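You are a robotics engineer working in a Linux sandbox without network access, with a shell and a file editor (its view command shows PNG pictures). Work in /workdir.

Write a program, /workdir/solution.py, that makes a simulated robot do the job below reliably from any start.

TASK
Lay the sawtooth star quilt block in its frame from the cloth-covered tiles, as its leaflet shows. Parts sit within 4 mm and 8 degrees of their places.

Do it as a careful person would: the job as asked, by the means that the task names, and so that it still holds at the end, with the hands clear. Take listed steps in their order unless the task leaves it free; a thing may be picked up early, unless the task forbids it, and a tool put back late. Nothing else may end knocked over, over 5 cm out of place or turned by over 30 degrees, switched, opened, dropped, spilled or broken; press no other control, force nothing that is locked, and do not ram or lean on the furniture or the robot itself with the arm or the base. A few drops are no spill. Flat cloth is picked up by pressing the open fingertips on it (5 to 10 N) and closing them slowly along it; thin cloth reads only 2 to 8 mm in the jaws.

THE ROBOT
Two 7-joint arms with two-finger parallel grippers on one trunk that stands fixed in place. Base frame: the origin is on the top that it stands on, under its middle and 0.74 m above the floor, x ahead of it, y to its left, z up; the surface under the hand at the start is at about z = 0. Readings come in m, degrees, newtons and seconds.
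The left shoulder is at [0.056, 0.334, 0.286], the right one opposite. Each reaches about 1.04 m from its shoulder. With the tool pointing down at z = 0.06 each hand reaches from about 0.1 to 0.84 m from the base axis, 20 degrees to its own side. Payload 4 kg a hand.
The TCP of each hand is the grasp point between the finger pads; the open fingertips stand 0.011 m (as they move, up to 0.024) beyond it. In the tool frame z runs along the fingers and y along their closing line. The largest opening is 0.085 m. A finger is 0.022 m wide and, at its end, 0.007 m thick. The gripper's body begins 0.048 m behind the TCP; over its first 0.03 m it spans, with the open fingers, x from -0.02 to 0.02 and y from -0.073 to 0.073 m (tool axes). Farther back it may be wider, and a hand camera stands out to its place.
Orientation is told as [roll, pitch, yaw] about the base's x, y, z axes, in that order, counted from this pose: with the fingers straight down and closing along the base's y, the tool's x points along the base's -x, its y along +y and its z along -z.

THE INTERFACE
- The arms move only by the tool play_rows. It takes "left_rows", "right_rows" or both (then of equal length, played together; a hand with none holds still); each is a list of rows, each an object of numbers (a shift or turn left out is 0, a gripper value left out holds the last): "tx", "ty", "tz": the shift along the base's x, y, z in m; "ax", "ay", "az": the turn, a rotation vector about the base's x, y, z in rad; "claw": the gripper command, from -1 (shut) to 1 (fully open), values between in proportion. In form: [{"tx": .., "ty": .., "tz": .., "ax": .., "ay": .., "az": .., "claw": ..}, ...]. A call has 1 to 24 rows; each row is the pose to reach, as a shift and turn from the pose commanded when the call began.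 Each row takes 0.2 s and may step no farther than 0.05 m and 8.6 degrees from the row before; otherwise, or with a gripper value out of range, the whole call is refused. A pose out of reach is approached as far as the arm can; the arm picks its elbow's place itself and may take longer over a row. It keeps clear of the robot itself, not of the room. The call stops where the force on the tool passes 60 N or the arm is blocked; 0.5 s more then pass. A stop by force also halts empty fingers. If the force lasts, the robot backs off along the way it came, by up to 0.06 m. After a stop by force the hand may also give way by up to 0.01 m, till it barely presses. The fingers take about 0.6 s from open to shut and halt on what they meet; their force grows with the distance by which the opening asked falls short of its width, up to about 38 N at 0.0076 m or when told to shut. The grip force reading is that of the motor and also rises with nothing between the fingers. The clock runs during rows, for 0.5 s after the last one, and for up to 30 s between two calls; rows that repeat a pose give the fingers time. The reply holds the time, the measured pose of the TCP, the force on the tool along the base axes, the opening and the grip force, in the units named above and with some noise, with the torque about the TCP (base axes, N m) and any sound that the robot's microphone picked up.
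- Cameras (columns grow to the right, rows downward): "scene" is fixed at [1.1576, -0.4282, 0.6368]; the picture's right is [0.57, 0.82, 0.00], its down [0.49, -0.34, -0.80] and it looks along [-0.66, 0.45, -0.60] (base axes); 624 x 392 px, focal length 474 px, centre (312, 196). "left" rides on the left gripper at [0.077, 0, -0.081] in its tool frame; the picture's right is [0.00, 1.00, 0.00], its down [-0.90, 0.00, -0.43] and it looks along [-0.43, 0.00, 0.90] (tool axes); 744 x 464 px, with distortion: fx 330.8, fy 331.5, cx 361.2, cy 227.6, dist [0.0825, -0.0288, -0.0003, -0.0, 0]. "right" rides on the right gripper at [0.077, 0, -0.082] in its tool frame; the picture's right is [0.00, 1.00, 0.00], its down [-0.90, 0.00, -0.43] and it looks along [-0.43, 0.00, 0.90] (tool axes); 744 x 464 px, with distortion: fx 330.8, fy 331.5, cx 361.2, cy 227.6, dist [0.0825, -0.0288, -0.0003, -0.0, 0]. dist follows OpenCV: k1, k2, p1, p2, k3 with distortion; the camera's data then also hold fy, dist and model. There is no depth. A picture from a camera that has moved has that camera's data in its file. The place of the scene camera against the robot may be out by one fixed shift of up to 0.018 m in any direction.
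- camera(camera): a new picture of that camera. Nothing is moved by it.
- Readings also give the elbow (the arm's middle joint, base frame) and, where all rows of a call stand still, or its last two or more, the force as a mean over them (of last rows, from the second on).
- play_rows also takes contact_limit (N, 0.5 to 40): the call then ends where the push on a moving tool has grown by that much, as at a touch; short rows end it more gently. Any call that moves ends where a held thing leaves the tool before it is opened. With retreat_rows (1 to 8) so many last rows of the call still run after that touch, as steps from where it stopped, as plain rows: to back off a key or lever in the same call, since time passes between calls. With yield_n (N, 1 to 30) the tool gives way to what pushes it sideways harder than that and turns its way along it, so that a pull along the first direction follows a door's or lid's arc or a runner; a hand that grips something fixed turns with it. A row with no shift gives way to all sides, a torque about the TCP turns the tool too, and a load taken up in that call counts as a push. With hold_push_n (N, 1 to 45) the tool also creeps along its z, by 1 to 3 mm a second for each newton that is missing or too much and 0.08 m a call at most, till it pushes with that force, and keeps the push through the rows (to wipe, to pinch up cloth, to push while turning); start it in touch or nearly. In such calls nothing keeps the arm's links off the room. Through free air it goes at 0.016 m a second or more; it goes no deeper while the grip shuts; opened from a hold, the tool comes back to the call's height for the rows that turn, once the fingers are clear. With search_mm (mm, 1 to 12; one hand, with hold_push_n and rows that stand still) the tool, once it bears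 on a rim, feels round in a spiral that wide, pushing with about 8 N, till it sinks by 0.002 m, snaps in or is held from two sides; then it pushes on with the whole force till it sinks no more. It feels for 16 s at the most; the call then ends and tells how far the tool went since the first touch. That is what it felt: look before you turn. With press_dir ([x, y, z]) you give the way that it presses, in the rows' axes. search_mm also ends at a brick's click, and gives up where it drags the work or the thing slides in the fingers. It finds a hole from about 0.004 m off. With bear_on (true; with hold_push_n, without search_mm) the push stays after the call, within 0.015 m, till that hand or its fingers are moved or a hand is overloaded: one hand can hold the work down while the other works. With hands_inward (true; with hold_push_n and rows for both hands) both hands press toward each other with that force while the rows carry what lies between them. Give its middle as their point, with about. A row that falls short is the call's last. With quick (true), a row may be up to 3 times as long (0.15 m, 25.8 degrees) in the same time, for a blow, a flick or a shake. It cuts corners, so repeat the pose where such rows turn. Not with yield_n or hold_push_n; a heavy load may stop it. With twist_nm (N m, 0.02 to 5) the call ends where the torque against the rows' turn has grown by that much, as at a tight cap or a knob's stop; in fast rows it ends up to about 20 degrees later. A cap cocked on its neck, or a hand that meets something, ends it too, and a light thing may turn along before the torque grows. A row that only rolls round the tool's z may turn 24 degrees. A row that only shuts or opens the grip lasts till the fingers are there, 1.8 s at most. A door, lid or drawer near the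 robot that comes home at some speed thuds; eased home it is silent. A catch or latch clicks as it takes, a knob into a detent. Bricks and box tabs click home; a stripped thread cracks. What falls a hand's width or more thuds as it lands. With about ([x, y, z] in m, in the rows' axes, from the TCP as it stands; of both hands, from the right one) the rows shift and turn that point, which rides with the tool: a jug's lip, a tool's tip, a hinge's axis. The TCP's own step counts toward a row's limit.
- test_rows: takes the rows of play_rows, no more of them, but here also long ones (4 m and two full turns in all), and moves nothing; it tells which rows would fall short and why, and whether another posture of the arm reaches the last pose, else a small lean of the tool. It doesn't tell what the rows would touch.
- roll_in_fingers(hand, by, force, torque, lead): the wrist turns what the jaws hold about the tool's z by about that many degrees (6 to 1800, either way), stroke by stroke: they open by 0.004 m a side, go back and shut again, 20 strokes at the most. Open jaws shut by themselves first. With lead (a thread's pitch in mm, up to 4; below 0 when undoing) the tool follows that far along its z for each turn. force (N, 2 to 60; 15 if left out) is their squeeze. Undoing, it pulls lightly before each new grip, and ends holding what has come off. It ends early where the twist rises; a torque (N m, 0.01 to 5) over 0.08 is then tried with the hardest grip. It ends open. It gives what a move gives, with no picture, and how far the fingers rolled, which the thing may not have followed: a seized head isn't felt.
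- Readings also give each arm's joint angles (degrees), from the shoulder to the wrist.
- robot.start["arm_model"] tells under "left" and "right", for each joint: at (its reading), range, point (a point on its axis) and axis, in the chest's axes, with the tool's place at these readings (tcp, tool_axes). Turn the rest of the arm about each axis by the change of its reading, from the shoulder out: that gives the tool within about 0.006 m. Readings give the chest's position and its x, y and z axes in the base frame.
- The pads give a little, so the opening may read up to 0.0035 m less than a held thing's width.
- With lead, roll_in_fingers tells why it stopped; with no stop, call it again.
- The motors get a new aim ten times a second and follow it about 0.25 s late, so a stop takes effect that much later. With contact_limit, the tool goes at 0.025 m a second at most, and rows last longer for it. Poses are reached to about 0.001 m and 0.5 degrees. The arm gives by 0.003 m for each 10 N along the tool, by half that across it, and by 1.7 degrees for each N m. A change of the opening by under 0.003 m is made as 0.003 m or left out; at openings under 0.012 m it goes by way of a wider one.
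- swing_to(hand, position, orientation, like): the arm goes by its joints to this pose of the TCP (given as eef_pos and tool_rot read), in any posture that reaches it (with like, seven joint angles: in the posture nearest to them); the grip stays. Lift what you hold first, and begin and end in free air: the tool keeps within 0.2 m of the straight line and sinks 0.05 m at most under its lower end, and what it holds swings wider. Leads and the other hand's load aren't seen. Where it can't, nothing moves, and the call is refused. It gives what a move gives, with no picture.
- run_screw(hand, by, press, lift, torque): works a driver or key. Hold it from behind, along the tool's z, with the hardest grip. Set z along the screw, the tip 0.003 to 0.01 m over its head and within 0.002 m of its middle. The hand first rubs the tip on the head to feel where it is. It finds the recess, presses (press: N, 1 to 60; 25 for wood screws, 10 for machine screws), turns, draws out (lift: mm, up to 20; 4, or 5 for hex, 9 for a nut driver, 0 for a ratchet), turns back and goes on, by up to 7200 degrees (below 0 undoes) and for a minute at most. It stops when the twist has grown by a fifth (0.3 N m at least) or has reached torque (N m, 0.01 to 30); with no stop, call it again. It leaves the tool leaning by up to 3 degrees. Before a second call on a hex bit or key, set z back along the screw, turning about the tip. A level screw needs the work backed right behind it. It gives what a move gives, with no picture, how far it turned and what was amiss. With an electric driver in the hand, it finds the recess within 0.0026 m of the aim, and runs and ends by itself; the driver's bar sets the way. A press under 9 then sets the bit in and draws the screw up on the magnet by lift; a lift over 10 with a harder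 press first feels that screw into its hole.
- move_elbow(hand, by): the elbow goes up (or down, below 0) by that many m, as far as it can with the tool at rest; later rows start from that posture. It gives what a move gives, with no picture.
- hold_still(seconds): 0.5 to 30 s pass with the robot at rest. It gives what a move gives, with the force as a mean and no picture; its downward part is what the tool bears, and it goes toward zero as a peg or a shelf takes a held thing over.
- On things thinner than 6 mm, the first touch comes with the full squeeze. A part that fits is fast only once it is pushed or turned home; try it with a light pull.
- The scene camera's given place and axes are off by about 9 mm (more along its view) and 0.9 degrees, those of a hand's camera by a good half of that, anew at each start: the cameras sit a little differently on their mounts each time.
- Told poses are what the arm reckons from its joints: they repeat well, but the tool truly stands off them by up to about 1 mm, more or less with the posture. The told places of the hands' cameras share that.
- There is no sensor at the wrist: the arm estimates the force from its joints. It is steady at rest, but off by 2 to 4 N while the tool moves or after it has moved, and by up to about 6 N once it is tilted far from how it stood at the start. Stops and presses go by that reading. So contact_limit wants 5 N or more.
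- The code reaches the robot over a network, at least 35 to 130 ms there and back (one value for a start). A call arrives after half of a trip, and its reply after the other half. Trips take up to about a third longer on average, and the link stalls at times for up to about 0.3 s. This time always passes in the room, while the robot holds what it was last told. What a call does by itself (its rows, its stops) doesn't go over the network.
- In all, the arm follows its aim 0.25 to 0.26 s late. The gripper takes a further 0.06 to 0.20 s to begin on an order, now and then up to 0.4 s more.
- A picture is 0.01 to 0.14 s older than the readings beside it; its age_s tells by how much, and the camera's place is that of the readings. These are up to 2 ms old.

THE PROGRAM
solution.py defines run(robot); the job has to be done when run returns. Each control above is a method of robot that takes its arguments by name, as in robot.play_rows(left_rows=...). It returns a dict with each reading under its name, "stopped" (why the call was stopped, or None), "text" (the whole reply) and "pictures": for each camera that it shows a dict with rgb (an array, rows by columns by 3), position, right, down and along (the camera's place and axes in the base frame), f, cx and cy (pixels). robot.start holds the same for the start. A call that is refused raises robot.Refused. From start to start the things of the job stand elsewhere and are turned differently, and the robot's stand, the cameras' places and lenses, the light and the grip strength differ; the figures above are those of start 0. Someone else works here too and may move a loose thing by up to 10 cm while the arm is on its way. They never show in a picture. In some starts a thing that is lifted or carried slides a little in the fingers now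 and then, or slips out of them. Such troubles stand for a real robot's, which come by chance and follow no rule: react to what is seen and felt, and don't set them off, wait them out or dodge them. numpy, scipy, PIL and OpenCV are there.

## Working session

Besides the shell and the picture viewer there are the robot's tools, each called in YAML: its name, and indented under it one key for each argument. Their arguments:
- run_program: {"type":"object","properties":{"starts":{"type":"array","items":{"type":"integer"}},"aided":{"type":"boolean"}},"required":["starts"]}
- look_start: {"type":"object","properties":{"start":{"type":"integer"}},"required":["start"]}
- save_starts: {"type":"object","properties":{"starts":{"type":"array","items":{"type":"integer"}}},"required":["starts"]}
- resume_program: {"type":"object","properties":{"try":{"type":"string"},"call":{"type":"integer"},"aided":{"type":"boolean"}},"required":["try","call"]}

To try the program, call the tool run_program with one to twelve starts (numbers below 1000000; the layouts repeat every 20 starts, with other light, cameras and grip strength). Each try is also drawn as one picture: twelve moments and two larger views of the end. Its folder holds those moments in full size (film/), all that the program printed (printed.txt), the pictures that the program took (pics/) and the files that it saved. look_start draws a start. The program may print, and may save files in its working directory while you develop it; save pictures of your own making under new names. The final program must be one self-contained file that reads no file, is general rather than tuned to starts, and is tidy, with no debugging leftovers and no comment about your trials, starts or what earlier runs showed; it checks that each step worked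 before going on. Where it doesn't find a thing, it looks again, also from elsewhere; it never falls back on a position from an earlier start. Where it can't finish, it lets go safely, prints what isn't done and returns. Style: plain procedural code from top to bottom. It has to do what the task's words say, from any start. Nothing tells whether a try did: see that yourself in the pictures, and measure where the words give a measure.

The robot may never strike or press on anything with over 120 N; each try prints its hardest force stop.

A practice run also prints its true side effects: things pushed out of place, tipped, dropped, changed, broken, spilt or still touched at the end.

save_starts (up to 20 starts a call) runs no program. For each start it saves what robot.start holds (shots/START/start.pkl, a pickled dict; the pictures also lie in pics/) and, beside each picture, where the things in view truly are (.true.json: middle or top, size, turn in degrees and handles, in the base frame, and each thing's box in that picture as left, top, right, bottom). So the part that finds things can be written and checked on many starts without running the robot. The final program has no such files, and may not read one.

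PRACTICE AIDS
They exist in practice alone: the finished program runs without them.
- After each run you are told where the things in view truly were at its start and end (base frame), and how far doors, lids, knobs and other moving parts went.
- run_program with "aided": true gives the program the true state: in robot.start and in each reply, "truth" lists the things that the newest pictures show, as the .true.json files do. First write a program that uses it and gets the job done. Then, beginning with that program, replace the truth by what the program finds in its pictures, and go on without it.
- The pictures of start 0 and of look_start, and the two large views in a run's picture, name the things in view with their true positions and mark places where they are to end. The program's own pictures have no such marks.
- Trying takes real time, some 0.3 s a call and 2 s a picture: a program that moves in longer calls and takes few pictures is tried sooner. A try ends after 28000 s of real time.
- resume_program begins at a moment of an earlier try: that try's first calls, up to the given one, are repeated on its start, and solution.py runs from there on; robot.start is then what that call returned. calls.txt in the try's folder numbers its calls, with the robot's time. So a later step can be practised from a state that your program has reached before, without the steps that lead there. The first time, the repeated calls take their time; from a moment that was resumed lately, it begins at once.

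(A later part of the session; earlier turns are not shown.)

```bash
cd /workdir && cat src/p3_motion.py
```

```text
# ---------------------------------------------------------------- the arm

SHOULDER, UPPER_ARM, FOREARM, WRIST = np.array([0.06, -0.33, 0.2857]), 0.4208, 0.3143, 0.3095
DOWN = np.diag([1.0, -1.0, -1.0])
OPEN = 0.085
CAMERA_PLACE = np.array([0.077, 0, -0.081])

# The right arm: its last readings, its TCP as measured and as commanded, and the held tile in the tool's axes.
arm = SimpleNamespace(robot=None, reading=None, tool=None, command=None, width=OPEN, held=None)


class Setback(Exception):
    """A step did not work; the program takes a new look and goes on from what it then sees."""


def pointing(yaw, lean=0, bearing=None):
    """A tool rotation: the camera's side faces yaw, and the fingers lean toward bearing."""
    axis = turn(UP, yaw if bearing is None else bearing) @ -EY
    return turn(axis, lean) @ turn(UP, yaw) @ DOWN


def tool_pose(p, R):
    return make_body("tool", p, R)


def lean_and_yaw(R):
    """Splits a tool rotation into the rotation vector of its lean and its yaw."""
    upright = levelled(R @ DOWN)
    return rotvec(R @ DOWN @ upright.T), np.degrees(np.arctan2(upright[1, 0], upright[0, 0]))


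def joint_angles(pose):
    """The right arm's joint angles for a tool pose, with the elbow straight up."""
    d = pose.p - WRIST * pose.R[:, 2] - SHOULDER
    elbow = np.arccos(np.clip((d @ d - UPPER_ARM ** 2 - FOREARM ** 2) / (2 * UPPER_ARM * FOREARM), -1, 1))
    swing = np.arctan2(d[1], d[0])
    bend = np.arctan2(FOREARM * np.sin(elbow), UPPER_ARM + FOREARM * np.cos(elbow))
    pitch = np.arctan2(np.hypot(d[0], d[1]), d[2]) - bend
    M = Rotation.from_euler("ZY", [swing, pitch + elbow]).as_matrix().T @ pose.R * [-1, -1, 1]
    return np.degrees([swing, pitch, 0, elbow, -np.arctan2(M[1, 2], M[0, 2]),
                       np.arccos(np.clip(M[2, 2], -1, 1)), -np.arctan2(M[2, 1], -M[2, 0])])


def joint_room(pose):
    """How many degrees the joints are from their ends, or from a stretched elbow or wrist."""
    q = joint_angles(pose)
    return min(q[3] - 10, 144 - q[3], 128 - abs(q[4]), q[5] - 8, 115 - q[5], 160 - abs(q[6]))


def note(reply):
    R = Rotation.from_euler("xyz", reply["right_tool_rot"], degrees=True).as_matrix() * [-1, 1, -1]
    arm.reading, arm.tool, arm.width = reply, tool_pose(reply["right_eef_pos"], R), reply["right_width"]


def held_tile():
    return [] if arm.held is None else [compose(arm.tool, arm.held)]


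def bodies_besides(*bodies):
    everything = [room.frame, room.leaflet] + room.tiles
    return [b for b in everything if b is not None and not any(b is other for other in bodies)]


def ask(control, **arguments):
    """Calls one of the robot's controls and returns its reply."""
    try:
        return getattr(arm.robot, control)(**arguments)
    except arm.robot.Refused as refusal:
        raise Setback(f"{control} was refused: {refusal}") from None


def look():
    return develop(ask("camera", camera="right")["pictures"]["right"], arm.tool.p, arm.tool.R, arm.width)


# ---------------------------------------------------------------- keeping clear

def hand_boxes(width, held=None):
    """Boxes that hold the hand, as lower and upper corners in the tool's axes."""
    half, tip = width / 2 / MM, finger_reach(width) / MM
    boxes = MM * np.array([[[back, -side, low], [front, side, high]] for back, front, side, low, high in (
        (-11, 11, half + 7, tip - 38, tip),                     # pads
        (-7.5, 7.5, half + 13, tip - 38, tip - 5.5),            # their brackets
        (-9, 9, half + 21, tip - 45, tip - 24),
        (-21, 21, min(half + 36, 76), -48, tip - 38),           # links
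        (-22, 22, min(half + 60, 77), -80, -44),
        (-54, 50, 48, -380, -76),                               # body and wrist
        (40, 100, 25, -110, -60),                               # camera
        (40, 98, 50, -180, -108))])
    if held is not None:
        boxes = np.r_[boxes, [[corners_of(held).min(axis=0), corners_of(held).max(axis=0)]]]
    return boxes


def obstacles(near, without=None):
    """What the hand must keep clear of around some points: a cloud of points and the large bodies."""
    bodies = bodies_besides(without) + [b for b in (room.board, room.post) if b is not None]
    cloud = np.vstack([placed(body, CLOUD[body.kind]) for body in bodies])
    distance = np.linalg.norm(cloud[:, None, :2] - np.reshape(near, (-1, 3))[:, :2], axis=2).min(axis=1)
    return SimpleNamespace(cloud=cloud[distance < 0.16 + 2 * cloud[:, 2]],
                           large=[body for body in bodies if body.kind not in OUTLINE])


def clearance(pose, width, around, held=None):
    """The least distance from the hand to the obstacles and the table; below 0 they collide."""
    boxes = hand_boxes(width, held)
    local = (around.cloud - pose.p) @ pose.R
    local = local[np.abs(local[:, :2]).max(axis=1) < 0.13]
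    beyond = np.maximum(boxes[:, :1] - local, local - boxes[:, 1:])
    least = (np.linalg.norm(np.maximum(beyond, 0), axis=2) + np.minimum(beyond.max(axis=2), 0)).min(initial=0.03)
    picks = np.array(np.meshgrid([0, 1], [0, 1], [0, 1])).reshape(3, 8).T
    points = boxes[:8, picks, [0, 1, 2]].reshape(-1, 3)
    points = placed(pose, points if held is None else np.r_[points, corners_of(held)])
    return min(least, points[:, 2].min(), *(depths(points, body).min() for body in around.large))


# ---------------------------------------------------------------- moving

def line(start, goal, step=0.04):
    """Poses from start to goal, with the yaw going the way round that the last joint allows."""
    (lean0, yaw0), (lean1, yaw1) = lean_and_yaw(start.R), lean_and_yaw(goal.R)
    q0, q1 = joint_angles(start), joint_angles(goal)
    wrist = arm.reading["right_joint angles"][6] if start is arm.command else q0[6]
    yaw1 += 360 * np.round((q1[6] + q1[0] - q0[0] - wrist - yaw1 + yaw0) / 360)
    turning = abs(yaw1 - yaw0) + np.linalg.norm(lean1 - lean0)
    count = int(max(np.linalg.norm(goal.p - start.p) / step, turning / 7.8)) + 1
    return [tool_pose(start.p + (goal.p - start.p) * f,
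                      turn(lean0 + (lean1 - lean0) * f, 1) @ turn(UP, yaw0 + (yaw1 - yaw0) * f) @ DOWN)
            for f in np.arange(1, count + 1) / count]


def rows_for(poses, width=None):
    """The rows that lead through the poses; their turns go on counting past half a circle."""
    rows, before = [], np.zeros(3)
    for pose in poses:
        short = rotvec(pose.R @ arm.command.R.T)
        before = min((short, short - 360 * unit(short)), key=lambda v: np.linalg.norm(v - before))
        values = np.r_[pose.p - arm.command.p, np.radians(before)].tolist()
        rows.append(dict(zip(("tx", "ty", "tz", "ax", "ay", "az"), values)))
    return rows if width is None else [dict(row, claw=2 * width / OPEN - 1) for row in rows]


def follow(poses, width=None, touch=None):
    """Takes the tool through the poses. With touch (N) it ends early where it meets something."""
    limit = {} if touch is None else {"contact_limit": touch}
    for first in range(0, len(poses), 21):
        part = poses[first:first + 21]
        note(ask("play_rows", right_rows=rows_for(part, width), **limit))
        arm.command = arm.tool if arm.reading["stopped"] else part[-1]
        if arm.held is not None and arm.width < 4 * MM:
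            raise Setback("the tile slipped out of the fingers")
        if arm.reading["stopped"]:
            if touch is None:
                raise Setback(arm.reading["stopped"])
            return
        if touch is None and np.linalg.norm(arm.tool.p - arm.command.p) > 8 * MM:
            raise Setback("the arm fell short")


def move(*goals, touch=None):
    """Goes straight from goal to goal."""
    poses, step = [arm.command], 0.03 if touch is None else 5 * MM
    for goal in goals:
        poses += line(poses[-1], goal, step)
    follow(poses[1:] + poses[-1:], touch=touch)


def set_fingers(width):
    note(ask("play_rows", right_rows=rows_for([arm.command] * 4, width)))


def in_reach(way, then):
    """Asks the robot whether it can go this way from where it is, and on through the poses then."""
    chosen = way[::-1][::len(way) // 21 + 1][::-1] + list(then)
    try:
        return "every row is in reach" in ask("test_rows", right_rows=rows_for(chosen))["text"]
    except Setback:
        return False


def easy_pose(pose):
    """An upright pose in the open, as near as may be to the given one."""
    p = np.clip(pose.p, [0.3, -0.2, 0.14], [0.62, 0.02, 0.25])
    swing = np.degrees(np.arctan2(*(p - SHOULDER)[1::-1]))
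    return tool_pose(p, pointing(swing + np.clip(joint_angles(pose)[6], -140, 140)))


def routes(start, goal, width, held):
    """Collision-free ways between two poses, those with the fewest stops first."""
    easy = [easy_pose(start), easy_pose(goal)]
    around = obstacles(np.r_[np.linspace(start.p, goal.p, 6), [pose.p for pose in easy]])
    needed = min(8 * MM, *(clearance(pose, width, around, held) - 1 * MM for pose in (start, goal)))
    room_needed = min(0, joint_room(start) - 3)
    legs = {}

    def leg(a, b):
        if (id(a), id(b)) not in legs:
            poses = line(a, b)
            clear = all(joint_room(pose) > room_needed and clearance(pose, width, around, held) > needed
                        for pose in poses)
            legs[id(a), id(b)] = poses if clear else []
        return legs[id(a), id(b)]

    # Either end may be left upward, ahead or to the right.
    exits = [[[]] + [[shifted(end, shift)] for shift in ([0, 0, 0.04], [0.15, 0, 0.02], [0, -0.1, 0.02])]
             for end in (start, goal)]
    ways = [[start, *out, *between, *into, goal]
            for between, out, into in product(([], easy[1:], easy[:1], easy), *exits)]
    for way in sorted(ways, key=len):
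        if all(leg(a, b) for a, b in zip(way, way[1:])):
            yield [pose for a, b in zip(way, way[1:]) for pose in leg(a, b)]


def travel(goal, width=None, then=()):
    """Goes to the goal by a clear way, if from there the poses then are in reach too. Tells whether it did."""
    if joint_room(goal) < 0:
        return False
    for poses in islice(routes(arm.command, goal, max(arm.width, width or 0), arm.held), 10):
        if in_reach(poses, then):
            follow(poses + [goal], width)
            # In free air the tool stands where it is commanded, which keeps the reckoning from drifting.
            trust = 1 if np.linalg.norm(arm.tool.p - goal.p) > 1.5 * MM else 0.15
            arm.command = tool_pose(goal.p + trust * (arm.tool.p - goal.p),
                                    turn(rotvec(arm.tool.R @ goal.R.T), trust) @ goal.R)
            return True
    return False


def park_left_arm():
    """Lifts the left hand over the leaflet and swings it out to the side."""
    rise = max(0.39 - arm.reading["left_eef_pos"][2], 0)
    note(ask("play_rows", left_rows=[{"tz": rise * i / 6} for i in range(1, 7)]))
    mirrored = joint_angles(tool_pose([0.2, -0.62, 0.39], pointing(-60)))
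    note(ask("swing_to", hand="left", position=[0.2, 0.62, 0.39], orientation=[0, 0, -120], like=mirrored.tolist()))
    if arm.reading["left_eef_pos"][1] < 0.5:
        raise Setback("the left arm is still in the way")
```

```bash
cd /workdir && sed -n 1,350p src/p4_task.py
```

```text
# ---------------------------------------------------------------- looking about

# Tool positions, yaws, leans and bearings from which the table is searched.
SURVEY = [(0.42, -0.05, 0, 0, 0), (0.3, -0.12, 0, 0, 0), (0.22, -0.06, 0, 15, 180), (0.21, 0.08, 30, 20, 170),
          (0.36, 0.06, -30, 0, 0), (0.58, -0.08, 0, 0, 0), (0.68, 0.04, 0, 15, 25), (0.8, -0.1, 0, 30, 15),
          (0.82, 0.05, 20, 40, 25)]
WIDER_SURVEY = [(0.85, -0.22, 0, 35, 5), (0.62, -0.24, 0, 0, 0), (0.4, -0.26, 30, 0, 0), (0.26, -0.16, 90, 0, 0),
                (0.22, 0.12, 80, 20, 130), (0.42, 0.08, 20, 10, 70), (0.6, 0.08, 40, 15, 50), (0.78, 0.12, 30, 40, 35)]


def survey(stations):
    return [look() for x, y, *direction in stations if travel(tool_pose([x, y, 0.2], pointing(*direction)), OPEN)]


def look_at(target, distance, count):
    """Pictures of a point from so many different directions."""
    pictures, around = [], obstacles(target)
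    sight = unit(np.array([-0.33, 0, 1]))
    poses = [tool_pose(target - R @ (CAMERA_PLACE + sight * distance), R)
             for R in (pointing(yaw, lean) for yaw in range(0, 360, 20) for lean in (-25, -10, 5, 20, 35, 50))]
    poses = [pose for pose in poses if joint_room(pose) > 8 and clearance(pose, OPEN, around) > 0.02]
    for _ in range(count + 4):
        fresh = [pose for pose in poses if all(unit(target - p.p) @ pose.R @ sight < 0.9 for p in pictures)]
        if len(pictures) == count or not fresh:
            break
        pose = min(fresh, key=lambda pose: effort(arm.tool, pose) + 2 * tilt(pose.R @ DOWN))
        poses = [other for other in poses if other is not pose]
        if travel(pose, OPEN):
            pictures.append(look())
    return pictures


def effort(start, goal):
    return np.abs(joint_angles(goal) - joint_angles(start))[[0, 3, 4, 5, 6]].sum()


def find_and_calibrate():
    """Finds the frame and corrects the camera on it; returns the pictures taken."""
    for x, y in ((0.53, 0.03), (0.36, 0.03), (0.68, 0.0), (0.53, -0.12)):
        if not travel(tool_pose([x, y, 0.21], pointing(90)), OPEN):
            continue
        camera.felt, camera.shift, camera.twist = None, np.zeros(3), np.eye(3)
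        pictures = [look()]
        frame = find_frame(pictures[0], np.array([x, y, 0]), 0.18)
        if frame is None:
            continue
        for dx, dy, z, *direction in ((0.02, -0.03, 0.15, 135), (-0.03, 0.01, 0.14, 50), (0.03, -0.05, 0.16, 10, 25),
                                      (-0.01, 0.01, 0.14, -35), (-0.03, -0.04, 0.15, -90, 15, 135)):
            if travel(tool_pose(frame.p * [1, 1, 0] + [dx, dy, z], pointing(*direction))):
                pictures.append(look())
        if calibrate(frame, pictures):
            room.frame = frame
            return pictures
    raise Setback("the frame was not found")


def get_bearings():
    """Finds the frame, the table, the board, the leaflet and the tiles."""
    pictures = find_and_calibrate()
    for stations in (SURVEY, WIDER_SURVEY):
        pictures += survey(stations)
        # Views of the frame from afar tell the camera's roll from the frame's own turn.
        fit(room.frame, pictures, [], slack_of(3, 0.01, 0.01, 1), (4, 3, 2, 2), slack_of(3, 3, 0.5, 0.5))
        board = find_board(pictures, room.frame)
        leaflet = find_leaflet(pictures, board)
        if min(board.quality, leaflet.quality) > 0.5:
            room.table, room.board, room.leaflet = find_table(pictures), board, leaflet
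            add_missing_tiles(pictures)
            return
    raise Setback("the board or the leaflet was not found")


def missing(kind):
    return COUNT[kind] - sum(tile.kind == kind for tile in room.tiles)


def remember(tile):
    tile.inspected = False
    room.tiles.append(tile)


def add_missing_tiles(pictures):
    """Looks for the tiles whose places aren't known: first in the open slots, then everywhere."""
    for slot in open_slots():
        tile, others = compose(room.frame, slot.snug), bodies_besides()
        if missing(slot.kind) and not any(same_place(tile, other) for other in room.tiles):
            views = views_of(tile, pictures, others)
            if views and agreement(tile, views[0], others)[0] > 0.35:
                rate(tile, views, others, slack_of(1.5, 1, 2, 3))
                if tile.quality > 0.62:
                    remember(tile)
    for kind in ("yellow", "red", "blue", "cream"):
        for tile in find_tiles(kind, missing(kind), pictures, bodies_besides()) if missing(kind) else []:
            remember(tile)


def forget(tile):
    room.tiles = [other for other in room.tiles if other is not tile]


def forget_absent_tiles(picture):
    """Forgets the loose tiles that the picture shows to be gone; the laid ones may only be covered."""
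    for tile in loose_tiles():
        if np.linalg.norm(tile.p - picture.p) < 0.35:
            colours, in_view = agreement(tile, picture, bodies_besides(tile) + held_tile())
            if in_view > 0.7 and colours < 0.1:
                forget(tile)


def look_again(target):
    """Brings what is known of the tiles around a point up to date."""
    pictures = look_at(np.r_[target[:2], 0.015], 0.24, 2)
    for picture in pictures:
        if gap(target, room.frame.p) < 0.12:
            measure_frame(picture)
        forget_absent_tiles(picture)
    add_missing_tiles(pictures)


def inspect(tile):
    """Takes a close look from several sides at a tile whose pose is in doubt."""
    pictures = look_at(placed(tile, PLATE * UP), 0.19, 3)
    forget(tile)
    known = len(room.tiles)
    add_missing_tiles(pictures)
    for found in room.tiles[known:]:
        found.inspected = True


def in_frame(tile):
    return np.abs(corners_of(relative(room.frame, tile))[:, :2]).max(axis=1).min() < FRAME_INNER + 1 * MM


def measure_frame(picture):
    """Corrects the frame's pose, and with it that of the tiles in it. Tells whether it was seen."""
    others = room.tiles + held_tile()
    frame = shifted(room.frame, 0)
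    if fit(frame, [picture], others, slack_of(2, 0.3, 0.01, 1), (6, 4, 2, 2)) < 0.5:
        frame = find_frame(picture, room.frame.p, 0.12)
        if frame is None or fit(frame, [picture], held_tile(), slack_of(5, 0.3, 0.01, 3), (12, 8, 5, 3, 2)) < 0.5:
            return False
        frame.R = nearest_twin("frame", frame.R, room.frame.R)
    frame.p[2], frame.R = BOARD_TOP, levelled(frame.R)
    for tile in filter(in_frame, room.tiles):
        moved = compose(frame, relative(room.frame, tile))
        tile.p, tile.R = moved.p, moved.R
    room.frame = frame
    return True


def sits_in(tile, slot):
    if tile.kind != slot.kind:
        return False
    own = relative(room.frame, tile)
    return (np.linalg.norm(own.p - slot.p) < 3 * MM and tilt(own.R) < 4
            and angle(nearest_twin(tile.kind, own.R, slot.R).T @ slot.R) < 5.5)


def open_slots():
    return [slot for slot in SLOTS if not any(sits_in(tile, slot) for tile in room.tiles)]


def loose_tiles():
    return [tile for tile in room.tiles if not any(sits_in(tile, slot) for slot in SLOTS)]


# ---------------------------------------------------------------- choosing a grasp

GAPE = 21 * MM          # the opening with which the fingers go round a knob or a plate
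STAND_OFF = 0.05        # from a grasp back to where its picture is taken
CARRY_HEIGHT = 0.056    # of a carried tile's lowest corner


def make_grasp(kind, tip, R, part, cost):
    """A tool pose in a tile's axes, from the place of the shut fingertips."""
    grasp = tool_pose(tip - R[:, 2] * finger_reach(2 * KNOB_RADIUS), R)
    grasp.part, grasp.cost, grasp.skew = part, cost, 0
    grasp.held = relative(grasp, make_body(kind, np.zeros(3), np.eye(3)))
    return grasp


def knob_grasps(tile, leans):
    """Grasps of the knob, leaning about the line along which the fingers close.

    The fingertips go beyond the knob's axis, the farther the safer, and may stay higher above the plate.
    """
    for lean in leans:
        from_side = abs(lean) > 50
        for beyond, higher in product((3, 4.5, 6), (0, 3)) if from_side else [(min(abs(lean) / 7, 6), 0)]:
            tip = np.array([np.sign(lean) * beyond, 0, 11.5 + 11 * np.sin(np.radians(abs(lean))) + higher]) * MM
            cost = 0.6 * abs(lean) + 5 * higher + from_side * 18 * (6 - beyond)
            for yaw in range(0, 360, 10):
                yield make_grasp(tile.kind, turn(UP, yaw) @ tip, pointing(yaw, lean), "knob", cost)


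def plate_grasps(tile, skew):
    """Grasps of the plate by its faces, beside the knob, for a tile that lies on its side.

    With a skew the fingers meet the plate at that angle, and it swings square to them as they shut.
    """
    cells = ground_grid([0, 0], [0.04, 0.04], 1.5 * MM, PLATE / 2).reshape(-1, 3)
    cells = cells[(cells @ PLANES[tile.kind][0][:, :3].T + PLANES[tile.kind][0][:, 3]).max(axis=1) < 0]
    for heading, y in product(range(0, 360, 10), (UP, -UP)):
        z = turn(UP, heading) @ EX
        R = np.c_[np.cross(y, z), y, z]
        skewed = R @ turn(EX, skew)
        if (tile.R @ skewed)[2, 2] > -0.47:
            continue
        own = (cells - PLATE / 2 * UP) @ R
        first = own[:, 2].min()
        for across, deep in product(np.array([-20, -14, -7, 0, 7, 14, 20]) * MM, np.arange(7, 24, 4) * MM):
            area = np.sum((np.abs(own[:, 0] - across) < 10.5 * MM) & (own[:, 2] < first + deep)) * 1.5 ** 2
            to_knob = np.hypot(max(abs(across) - 11 * MM, 0), min(first + deep, 0)) - KNOB_RADIUS
            if area > 45 and to_knob > 1.5 * MM and deep * abs(skew) < 0.4:
                pinch = PLATE / 2 * UP + R @ [across, 0, first + deep / 2]
                grasp = make_grasp(tile.kind, pinch + skewed[:, 2] * deep / 2, skewed, "plate", 4000 / area)
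                grasp.held, grasp.skew = make_grasp(tile.kind, pinch + z * deep / 2, R, "plate", 0).held, abs(skew)
                yield grasp


def backed_off(pose, distance=STAND_OFF):
    return shifted(pose, -distance * pose.R[:, 2])


def lifted(pose, held, height=CARRY_HEIGHT):
    """The pose, raised or lowered till the held tile's lowest corner is at this height."""
    return shifted(pose, UP * (height - corners_of(compose(pose, held))[:, 2].min()))


def around_tile(tile, part):
    """The obstacles for a grasp of this part of a tile, with the rest of the tile among them."""
    around, cloud = obstacles(tile.p, tile), CLOUD[tile.kind]
    rest = cloud[:-len(KNOB_CLOUD)] if part == "knob" else KNOB_CLOUD
    around.cloud = np.r_[around.cloud, placed(tile, rest)]
    return around


def pose_cost(pose, held, around, width):
    """The cost of taking up or setting down a tile in this tool pose; infinite where it can't be done."""
    joints = joint_room(pose)
    if joints > 2:
        joints = min(joints, joint_room(backed_off(pose)), joint_room(lifted(pose, held)))
    if joints <= 2:
        return np.inf
    free = clearance(pose, width, around)
    if free < 1 * MM:
        return np.inf
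    return 250 / joints + 100 * MM / min(free, 6 * MM) + 0.4 * tilt(pose.R @ DOWN)


def note_failure(tile, pose):
    room.failed.append(tool_pose(tile.p, pose.R))


def failures_at(tile):
    """The tool rotations in which a grasp has failed where the tile lies."""
    return [failure.R for failure in room.failed if gap(failure.p, tile.p) < 0.012]


def forget_failures(tile):
    room.failed = [failure for failure in room.failed if gap(failure.p, tile.p) >= 0.012]


def possible_grasps(tile, grasps):
    """Those of the grasps that fit the tile where it lies, each with its cost, the cheapest first."""
    around = {part: around_tile(tile, part) for part in ("knob", "plate")}
    found, failed = [], failures_at(tile)
    for grasp in grasps:
        pose = compose(tile, grasp)
        if tilt(pose.R @ DOWN) > 62 or any(angle(pose.R.T @ R) < 14 for R in failed):
            continue
        grasp.cost += pose_cost(pose, grasp.held, around[grasp.part], GAPE) + 0.03 * effort(arm.tool, pose)
        grasp.cost += 200 * max(0, 0.25 - gap(backed_off(pose, 0.2).p, room.post.p))
        if grasp.cost < np.inf:
            found.append(grasp)
    return sorted(found, key=lambda grasp: grasp.cost)


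def holding(target, held):
    """The tool pose that puts the held tile at the target."""
    R = target.R @ held.R.T
    return tool_pose(target.p - R @ held.p, R)


def plan_laying(tile, slots):
    """The best grasp with which the tile goes straight into one of the slots, and that slot's pose."""
    if tilt(tile.R) > 50 or not slots:
        return None
    around, best, least = obstacles(room.frame.p, tile), None, np.inf
    targets = [(slot, turn(UP, a)) for slot in slots for a in range(0, 360, PERIOD[tile.kind])]
    for grasp in possible_grasps(tile, knob_grasps(tile, (0, -10, 10, -20, 20, -30, 30, 40))):
        if grasp.cost + 25 > least:
            break
        for slot, twist in targets:
            pose = compose(room.frame, compose(make_body("tool", slot.p, slot.R @ twist), grasp))
            cost = grasp.cost + pose_cost(pose, grasp.held, around, 18 * MM) + 0.03 * effort(compose(tile, grasp), pose)
            if cost < least:
                best, least = (grasp, slot), cost
    return best


def free_spots(tile):
    """Level places on the table or the board with room around them, the handiest first."""
    spots = []
    for p in ground_grid([0.55, -0.06], [0.3, 0.18], 0.06, 0).reshape(-1, 3):
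        levels = [ground_height(p + np.r_[offset, 0]) for offset in circle(0.055, 8)]
        crowded = any(gap(p, other.p) < 0.1 for other in room.tiles if other is not tile)
        if min(levels) == max(levels) and not crowded and gap(p, room.frame.p) > 0.18 and on_table(p - 0.06 * EY):
            spots.append(p + levels[0] * UP)
    return sorted(spots, key=lambda p: gap(p, [0.5, -0.18]))


def plan_setting_down(held, spots, tile=None):
    """The cost and the tool pose for setting a held tile down so that it ends as upright as may be."""
    axis = held.R[:, 2]
    best, least = None, np.inf
    for spot in spots[:14]:
        around = obstacles(spot, tile)
        for lean in sorted({min(tilt(DOWN @ held.R), limit) for limit in (0, 45, 52, 58)}, reverse=True):
            posture = turn(unit(np.cross(DOWN @ axis, UP)), lean) @ DOWN
            slant = tilt(posture @ held.R)
            base = 100 * gap(spot, [0.5, -0.18]) + (slant if slant < 38 else 150 if lean == 0 else np.inf)
            for yaw in range(0, 360, 20) if base < least else ():
                R = turn(UP, yaw) @ posture
                pose = lifted(tool_pose(spot - R @ held.p, R), held, spot[2])
                cost = base + pose_cost(pose, held, around, GAPE) + 0.05 * effort(arm.tool, pose)
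                if cost < least:
                    best, least = pose, cost
        if best is not None and least < 100 * gap(spot, [0.5, -0.18]) + 110:
            break
    return least, best


def plan_restaging(tile):
    """The best grasp with which to take the tile to a free spot and leave it more upright there."""
    toppled, spots, best, least = tilt(tile.R) > 50, free_spots(tile), None, np.inf
    leans = (30, 45, 60, 75, 90) if toppled else (0, 15, 30, 45, 55)
    for skew in (0, 18, 35) if toppled else (0,):
        grasps = [] if skew else list(knob_grasps(tile, sorted({*leans, *np.negative(leans)})))
        grasps += [grasp for side in {-skew, skew} if toppled for grasp in plate_grasps(tile, side)]
        tried = set()
        for grasp in possible_grasps(tile, grasps):
            if grasp.cost + 40 > least or len(tried) == 12:
                break
            style = (grasp.part, *np.round(grasp.held.R[:, 2] * 10), round(corners_of(grasp.held)[:, 2].max() / 0.01))
            if style not in tried:
                tried.add(style)
                cost = grasp.cost + plan_setting_down(grasp.held, spots, tile)[0]
```

```bash
cd /workdir && sed -n 350,700p src/p4_task.py
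```

```text
                cost = grasp.cost + plan_setting_down(grasp.held, spots, tile)[0]
                if cost < least:
                    best, least = grasp, cost
        if best is not None:
            break
    return best


# ---------------------------------------------------------------- taking up and setting down

def take_hold(tile, grasp):
    """Looks at the tile from close by and grips it. Returns False where the plan has to be made anew."""
    planned = compose(tile, grasp)
    raised = lifted(planned, grasp.held)
    way_out = any(routes(raised, easy_pose(raised), 2 * KNOB_RADIUS, grasp.held))
    if not (way_out and travel(backed_off(planned), GAPE, then=[planned, raised])):
        note_failure(tile, planned)
        return False
    picture = look()
    if in_frame(tile):
        measure_frame(picture)
    refit(tile, picture, bodies_besides(tile))
    if tile.quality < 0.5:
        note_failure(tile, planned)
        forget(tile)
        look_again(tile.p)
        return False
    forget_absent_tiles(picture)
    goal = compose(tile, grasp)
    if gap(goal.p, planned.p) > 6 * MM or clearance(goal, GAPE, around_tile(tile, grasp.part)) < 0:
        note_failure(tile, planned)
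        return False

    move(backed_off(goal, 0.03), goal, touch=8)
    if np.linalg.norm(arm.tool.p - goal.p) > 2.5 * MM:
        note_failure(tile, goal)
        forget(tile)
        raise Setback("the fingers met something on the way to the tile")
    set_fingers(0)
    thickness = 2 * KNOB_RADIUS if grasp.part == "knob" else PLATE
    if not -2.5 * MM < arm.width - thickness < (2.5 + grasp.skew / 5) * MM:
        note_failure(tile, goal)
        forget(tile)
        raise Setback("the fingers did not shut on the tile as they should")
    arm.held = relative(arm.tool, compose(goal, grasp.held))
    forget(tile)
    forget_failures(tile)
    return True


def measure_held_tile(picture):
    """Corrects the held tile's pose in the hand. Tells whether it was seen clearly.

    The pads let the tile move only in their own plane and turn about its knob. That it has slid
    or tipped in them is believed only if the picture then matches clearly better.
    """
    expected, closing = compose(picture.tool, arm.held), picture.tool.R[:, 1]
    along = expected.R[:, 2] if abs(arm.held.R[1, 2]) < 0.7 else -picture.tool.R[:, 2]
    along = unit(along - closing * (closing @ along))
    axes, pinch = np.c_[np.cross(closing, along), closing, along], placed(expected, 19 * MM * UP)
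    firm = np.array([1.5 * MM, 0.6 * MM, 0.15 * MM, 0.1, 0.15, 4])
    loose = np.array([2 * MM, 0.6 * MM, 1 * MM, 0.3, 3, 4])
    best, most = None, 0
    for slack, slide, tip, spin in [(firm, 0, 0, 0), *product([loose], (0, 3, 7), (0, -12, 12), (0, -12, 12))]:
        R = turn(closing, tip) @ turn(along, spin)
        tile = make_body(expected.kind, pinch + R @ (expected.p - pinch) - slide * MM * along, R @ expected.R)
        fit(tile, [picture], [], slack, (6, 4), axes=axes)
        share = fit(tile, [picture], [], slack, (3, 2), axes=axes)
        slid, turned = abs((tile.p - expected.p) @ along), angle(tile.R @ expected.R.T)
        doubt = 0 if slack is firm else 0.1 + 15 * slid + 0.004 * turned
        if share - doubt > most:
            best, most = tile, share - doubt
        if most > 0.78:
            break
    if most > 0.4:
        arm.held = relative(picture.tool, best)
    return most > 0.4


def let_go(width):
    """Opens the fingers, backs away, and returns the tile where it was left."""
    tile, arm.held = held_tile()[0], None
    set_fingers(width)
    move(backed_off(arm.tool, 5 * MM), backed_off(arm.tool, 0.02), backed_off(arm.tool))
    return tile


def confirm(tile, picture):
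    """Notes where a tile lies that has just been left."""
    tile = laid_flat(tile) if tilt(tile.R) < 40 else tile
    refit(tile, picture, bodies_besides())
    if tile.quality > 0.6:
        remember(tile)
    else:
        look_again(tile.p)


def put_down_here():
    """Lowers the held tile till it touches what lies below, and leaves it there."""
    move(lifted(arm.tool, arm.held, -1 * MM), touch=6)
    let_go(GAPE)


def set_down():
    """Sets the held tile down on a free spot."""
    spots = free_spots(None)
    for _ in range(6):
        pose = plan_setting_down(arm.held, spots)[1]
        if pose is None:
            break
        spot = min(spots, key=lambda p: gap(p, compose(pose, arm.held).p))
        spots = [p for p in spots if p is not spot]
        if not travel(lifted(pose, arm.held), then=[pose]):
            continue
        picture = look()
        measure_held_tile(picture)
        ground = spot + np.c_[np.r_[circle(0.02), circle(0.04)], np.zeros(32)]
        seen = labels_at(labels_without(picture, held_tile()), project(picture, ground))
        if np.sum(np.isin(seen, [RED, BLUE, YELLOW, WOOD, BROWN])) > 2:
            continue
        move(lifted(pose, arm.held, spot[2] - 1 * MM), touch=6)
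        confirm(let_go(GAPE + 4 * MM), look())
        return
    put_down_here()
    look_again(arm.tool.p)


def room_in(slot):
    """The pose near the slot at which a tile has most room to go down, and its gaps to the tiles in the frame."""
    def outline(body):
        return placed(body, SOLIDS[body.kind][0][:len(OUTLINE[body.kind])])[:, :2]

    shifts = ground_grid([0, 0], [3 * MM, 3 * MM], 0.2 * MM, 0).reshape(-1, 3)
    own = outline(slot) + shifts[:, None, :2]
    tiles, gaps = list(filter(in_frame, room.tiles)), [FRAME_INNER - np.abs(own).max(axis=(1, 2))]
    for tile in tiles:
        other = outline(relative(room.frame, tile))
        sides = np.r_[own[0] - np.roll(own[0], 1, axis=0), other - np.roll(other, 1, axis=0)]
        axes = unit(sides[:, ::-1] * [1, -1]).T
        gaps.append(np.maximum((own @ axes).min(axis=1) - (other @ axes).max(axis=0),
                               (other @ axes).min(axis=0) - (own @ axes).max(axis=1)).max(axis=1))
    best = np.argmax(np.minimum(np.min(gaps, axis=0), 2.2 * MM) - 0.1 * np.linalg.norm(shifts, axis=1))
    return shifted(slot, shifts[best]), list(zip(np.array(gaps)[1:, best], tiles))


def offset_from(tile, target):
    """How far the tile's corners are at most from where they would be at this pose in the frame."""
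    own = relative(room.frame, tile)
    own.R = nearest_twin(own.kind, own.R, target.R)
    return np.linalg.norm(corners_of(own) - corners_of(target), axis=1).max()


def crowding_tile(slots):
    """The laid tile, with its own slot, that most needs a nudge to make room in these slots."""
    close = [tile for slot in slots for space, tile in room_in(slot)[1] if space < (1.4 if slot.misses else 0.7) * MM]
    found = [(offset_from(tile, home.snug), tile, home)
             for tile in close for home in SLOTS if home.nudges < 2 and sits_in(tile, home)]
    offset, *worst = max(found, key=lambda entry: entry[0], default=[0])
    return worst if offset > 1.1 * MM else None


def slot_pose(target, height, like):
    """The tool pose that holds the tile this high over a pose in the frame, turned most like the given one."""
    goal = compose(room.frame, shifted(target, height * UP))
    goal.R = nearest_twin(goal.kind, goal.R, like.R @ arm.held.R)
    return holding(goal, arm.held)


def seat(target, like):
    """Slides the held tile, just over the frame's floor, to its pose there and leaves it."""
    move(slot_pose(target, 1.5 * MM, like), slot_pose(target, -0.5 * MM, like), touch=7)
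    tile = let_go(18 * MM)
    picture = look()
    measure_frame(picture)
    confirm(tile, picture)


def lay(slot):
    """Lays the held tile in its slot; where it won't go in, it is set down beside the frame."""
    around = obstacles(room.frame.p)
    poses = [holding(compose(room.frame, make_body(slot.kind, slot.p, slot.R @ turn(UP, a))), arm.held)
             for a in range(0, 360, PERIOD[slot.kind])]
    poses.sort(key=lambda pose: pose_cost(pose, arm.held, around, 18 * MM) + 0.03 * effort(arm.tool, pose))
    pose = next((pose for pose in poses if travel(lifted(pose, arm.held), then=[pose])), None)
    for _ in range(0 if pose is None else 3):
        picture = look()
        if not (measure_held_tile(picture) and measure_frame(picture)):
            break
        before, pose = pose, slot_pose(slot, 0, pose)
        if clearance(pose, 18 * MM, obstacles(room.frame.p)) < 0:
            break
        if gap(pose.p, before.p) < 0.015:
            entry = room_in(slot)[0]
            move(slot_pose(entry, 0.032, pose), slot_pose(entry, 1.5 * MM, pose), touch=7)
            height = arm.tool.p[2] - pose.p[2]
            if height < 5 * MM:
                seat(entry if slot.kind == "yellow" else slot.snug, pose)
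                return
            move(lifted(arm.tool, arm.held))
            slot.misses += 1
            if height > 2 * PLATE:
                break
        if not travel(lifted(pose, arm.held), then=[pose]):
            break
    room.disturbed = True
    set_down()


def nudge(tile, slot):
    """Shifts a laid tile to its snug pose without taking it out."""
    slot.nudges += 1
    grasps = possible_grasps(tile, knob_grasps(tile, (0, -10, 10)))
    if grasps and take_hold(tile, grasps[0]):
        seat(slot.snug, arm.tool)


# ---------------------------------------------------------------- the job

def take_one(tiles, slots):
    """Lays one of the tiles in one of the slots, or else takes it to a free spot; one in doubt is inspected first."""
    for tile in sorted(tiles, key=lambda tile: (len(failures_at(tile)) // 6, -tile.p[2] * in_frame(tile),
                                                gap(tile.p, arm.tool.p))):
        if not tile.inspected and (tile.quality < 0.7 or tilt(tile.R) > 40):
            inspect(tile)
            return
        grasp, slot = plan_laying(tile, slots) or (plan_restaging(tile), None)
        if grasp is not None:
            if take_hold(tile, grasp):
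                move(*(shifted(arm.command, rise * MM * UP) for rise in (4, 14)), lifted(arm.command, arm.held))
                if slot is None:
                    set_down()
                else:
                    lay(slot)
            return
    for tile in tiles:
        forget_failures(tile)
        tile.inspected, tile.quality = False, 0
    raise Setback(f"no {tiles[0].kind} tile can be taken")


def work_on(slots):
    """Takes one step toward filling these slots: looks for a tile, makes room for it, or takes it."""
    tiles = [tile for tile in loose_tiles() if tile.kind == slots[0].kind]
    crowding = crowding_tile(slots)
    if not tiles:
        search(slots[0].kind)
    elif crowding:
        nudge(*crowding)
    else:
        take_one(tiles, slots)


def search(kind):
    """Looks over the whole table until a loose tile of this kind turns up."""
    for stations in (SURVEY, WIDER_SURVEY):
        pictures = survey(stations)
        for picture in pictures:
            forget_absent_tiles(picture)
        add_missing_tiles(pictures)
        if any(tile.kind == kind for tile in loose_tiles()) or not missing(kind):
            return
    raise Setback(f"a {kind} tile is nowhere to be seen")


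def measure_block():
    """Measures the frame and all tiles in it anew."""
    pictures = look_at(room.frame.p, 0.235, 2)
    if not any(measure_frame(picture) for picture in pictures):
        raise Setback("the frame is not to be seen")
    for tile in list(filter(in_frame, room.tiles)):
        others = bodies_besides(tile)
        views = views_of(tile, pictures, others)
        if views:
            rate(tile, views, others, slack_of(1, 1, 2, 3))
            if tile.quality < 0.45:
                forget(tile)
    add_missing_tiles(pictures)
    room.disturbed = False


def recover():
    """Frees the hand after a setback and looks at the place where it happened."""
    place = arm.tool.p + 0.025 * arm.tool.R[:, 2]
    if arm.held is not None and arm.width > 4 * MM:
        move(shifted(arm.tool, UP * max(lifted(arm.tool, arm.held).p[2] - arm.tool.p[2], 0)))
        set_down()
        return
    arm.held = None
    room.disturbed |= gap(place, room.frame.p) < 0.2
    if arm.width < GAPE - 3 * MM:
        set_fingers(GAPE)
    if place[2] < CARRY_HEIGHT:
        move(backed_off(arm.tool))
    travel(easy_pose(arm.command))
    look_again(place)


def withdraw():
    """Lets go of what the hand may still hold and takes the hand clear."""
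    try:
        if arm.held is not None:
            put_down_here()
        if not travel(tool_pose([0.42, -0.2, 0.22], pointing(20)), OPEN):
            move(backed_off(arm.tool, 0.08))
    except Setback as setback:
        print("The hand could not be taken clear:", setback)


def begin(robot):
    """Takes the first readings, with nothing known of the room."""
    note(robot.start)
    arm.robot, arm.command, arm.held = robot, arm.tool, None
    vars(room).update(table=None, board=None, leaflet=None, frame=None, tiles=[], failed=[], disturbed=False)
    for slot in SLOTS:
        slot.nudges, slot.misses = 0, 0


def run(robot):
    begin(robot)
    done, troubled, setbacks = False, False, 0
    for _ in range(120):
        try:
            slots, strays = open_slots(), list(filter(in_frame, loose_tiles()))
            if room.leaflet is None:
                park_left_arm()
                get_bearings()
            elif troubled:
                recover()
            elif strays:
                room.disturbed = True
                take_one(strays, [])
            elif slots and not room.disturbed:
                work_on([slot for slot in slots if slot.kind == slots[0].kind])
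            else:
                measure_block()
                done = not open_slots()
            troubled = False
        except (Setback, ValueError, cv2.error) as setback:
            print("Setback:", setback)
            troubled, setbacks = True, setbacks + 1
        if done or setbacks > 20:
            break

    withdraw()
    if not done:
        unlaid = ", ".join(slot.kind for slot in open_slots())
        print(f"Not done. Tiles not in place: {unlaid}." if unlaid else "Not done: the block could not be checked.")
```

```bash
cd /workdir && cat t44.py && echo ------- && cat t53.py && echo ------ && cat cmp53.py && ls v | head -50 && ls runs
```

```text
# bearings + finder on the first pictures of dev runs
import sys
exec(open('rp.py').read())
for run in sys.argv[1:]:
    c=cases(run,['add_missing_tiles'])[0]; ks=restore(c)[0]; old=cases(run,['work_on'])[0]['room']
    P=[pic(run,k) for k in ks]; t0=time.time()
    room.table=find_table(P); room.board=find_board(P,room.frame); room.leaflet=find_leaflet(P,room.board)
    room.tiles=[]; add_missing_tiles(P)
    d=[min(np.linalg.norm(t.p-o.p) for o in old['tiles'] if o.kind==t.kind)*1e3 for t in room.tiles]
    print(run[-8:],f"board {room.board.quality:.2f} leaflet {room.leaflet.quality:.2f}",room.leaflet.p[:2].round(3),round(yaw_of(room.leaflet.R),1),'n',len(room.tiles),len(old['tiles']),'maxd',round(max(d),1),'q',np.sort([t.quality for t in room.tiles])[:3].round(2),np.sort([t.quality for t in old['tiles']])[:3].round(2),round(time.time()-t0),flush=True)
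-------
# t53.py srcdir runs: every later add_missing_tiles case, with what is found
import sys
src=sys.argv[1]
exec(open('rp.py').read())
for f in sorted(glob.glob(f'/workdir/{src}/p*.py')): exec(compile(open(f).read(),f,'exec'))
for run in sys.argv[2:]:
    for c in cases(run,['add_missing_tiles'])[1:]:
        ks=restore(c)[0]
        if len(room.tiles)==17 or not ks or (run.endswith('275') and c['pic']>150): continue
        P=[pic(run,k) for k in ks]; n=len(room.tiles); t0=time.process_time(); add_missing_tiles(P)
        print(run[-3:],f"p{c['pic']}/{len(ks)}",17-n,' '.join(f"{t.kind}({t.p[0]*1e3:.0f},{t.p[1]*1e3:.0f},{t.p[2]*1e3:.0f} t{tilt(t.R):.0f} top{corners_of(t)[:,2].max()*1e3:.0f} q{t.quality:.2f})" for t in room.tiles[n:]),f"{time.process_time()-t0:.0f}s",flush=True)
------
import sys,re
A={tuple(l.split()[:2]):l.split(None,3)[3].strip() for l in open(sys.argv[1]) if re.match(r'\d+ p',l)}
n=0;dq=[]
for f in sys.argv[2:]:
  for l in open(f):
    if not re.match(r'\d+ p',l): print(l,end=''); continue
    k=tuple(l.split()[:2]); b=l.split(None,3)[3].strip(); a=A.get(k)
    if a is None: print(k,'?',b); continue
    na,nb=[[float(x) for x in re.findall(r'-?\d+\.?\d*',s)][:-1] for s in (a,b)]
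    n+=1
    if len(na)==len(nb) and all(abs(x-y)<=(0.06 if i%6==5 else 3) for i,(x,y) in enumerate(zip(na,nb))): continue
    print(*k,a,'|',b)
print(n,'compared')
a.png
a53.txt
b.png
b53.txt
bad1.pkl
bad2.pkl
bodies0.pkl
bodies11.pkl
bodies12.pkl
bodies18.pkl
bodies2.pkl
bodies4.pkl
cal0.pkl
cal11.pkl
cal12.pkl
cal18.pkl
cal2.pkl
cal4.pkl
e7_53.txt
new53.txt
o1.txt
o2.txt
o40.txt
o44.txt
o56b.txt
o57b.txt
old53.txt
sc0.png
sc1.png
sc2.png
sc3.png
sc4.png
002_start0
003_start0
004_start0
005_start0
005_start11
005_start12
005_start18
005_start2
005_start4
006_start1
006_start3
007_start1
007_start3
008_start0
008_start2
008_start5
008_start6
008_start7
008_start8
009_start0
009_start10
009_start11
009_start12
009_start14
009_start18
010_start101
010_start102
010_start103
010_start104
010_start109
010_start113
010_start115
010_start116
010_start117
010_start119
011_start200
011_start201
011_start202
011_start203
011_start204
011_start205
011_start206
011_start207
011_start208
011_start210
011_start211
011_start212
012_start209
012_start213
012_start214
012_start215
012_start216
012_start217
012_start218
012_start219
012_start220
012_start222
012_start232
012_start238
013_start218
013_start238
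013_start240
013_start242
013_start247
013_start250
013_start251
013_start252
013_start254
013_start258
013_start261
013_start263
014_start264
014_start265
014_start266
014_start268
014_start269
014_start271
014_start273
014_start274
014_start275
014_start276
014_start277
014_start279
```

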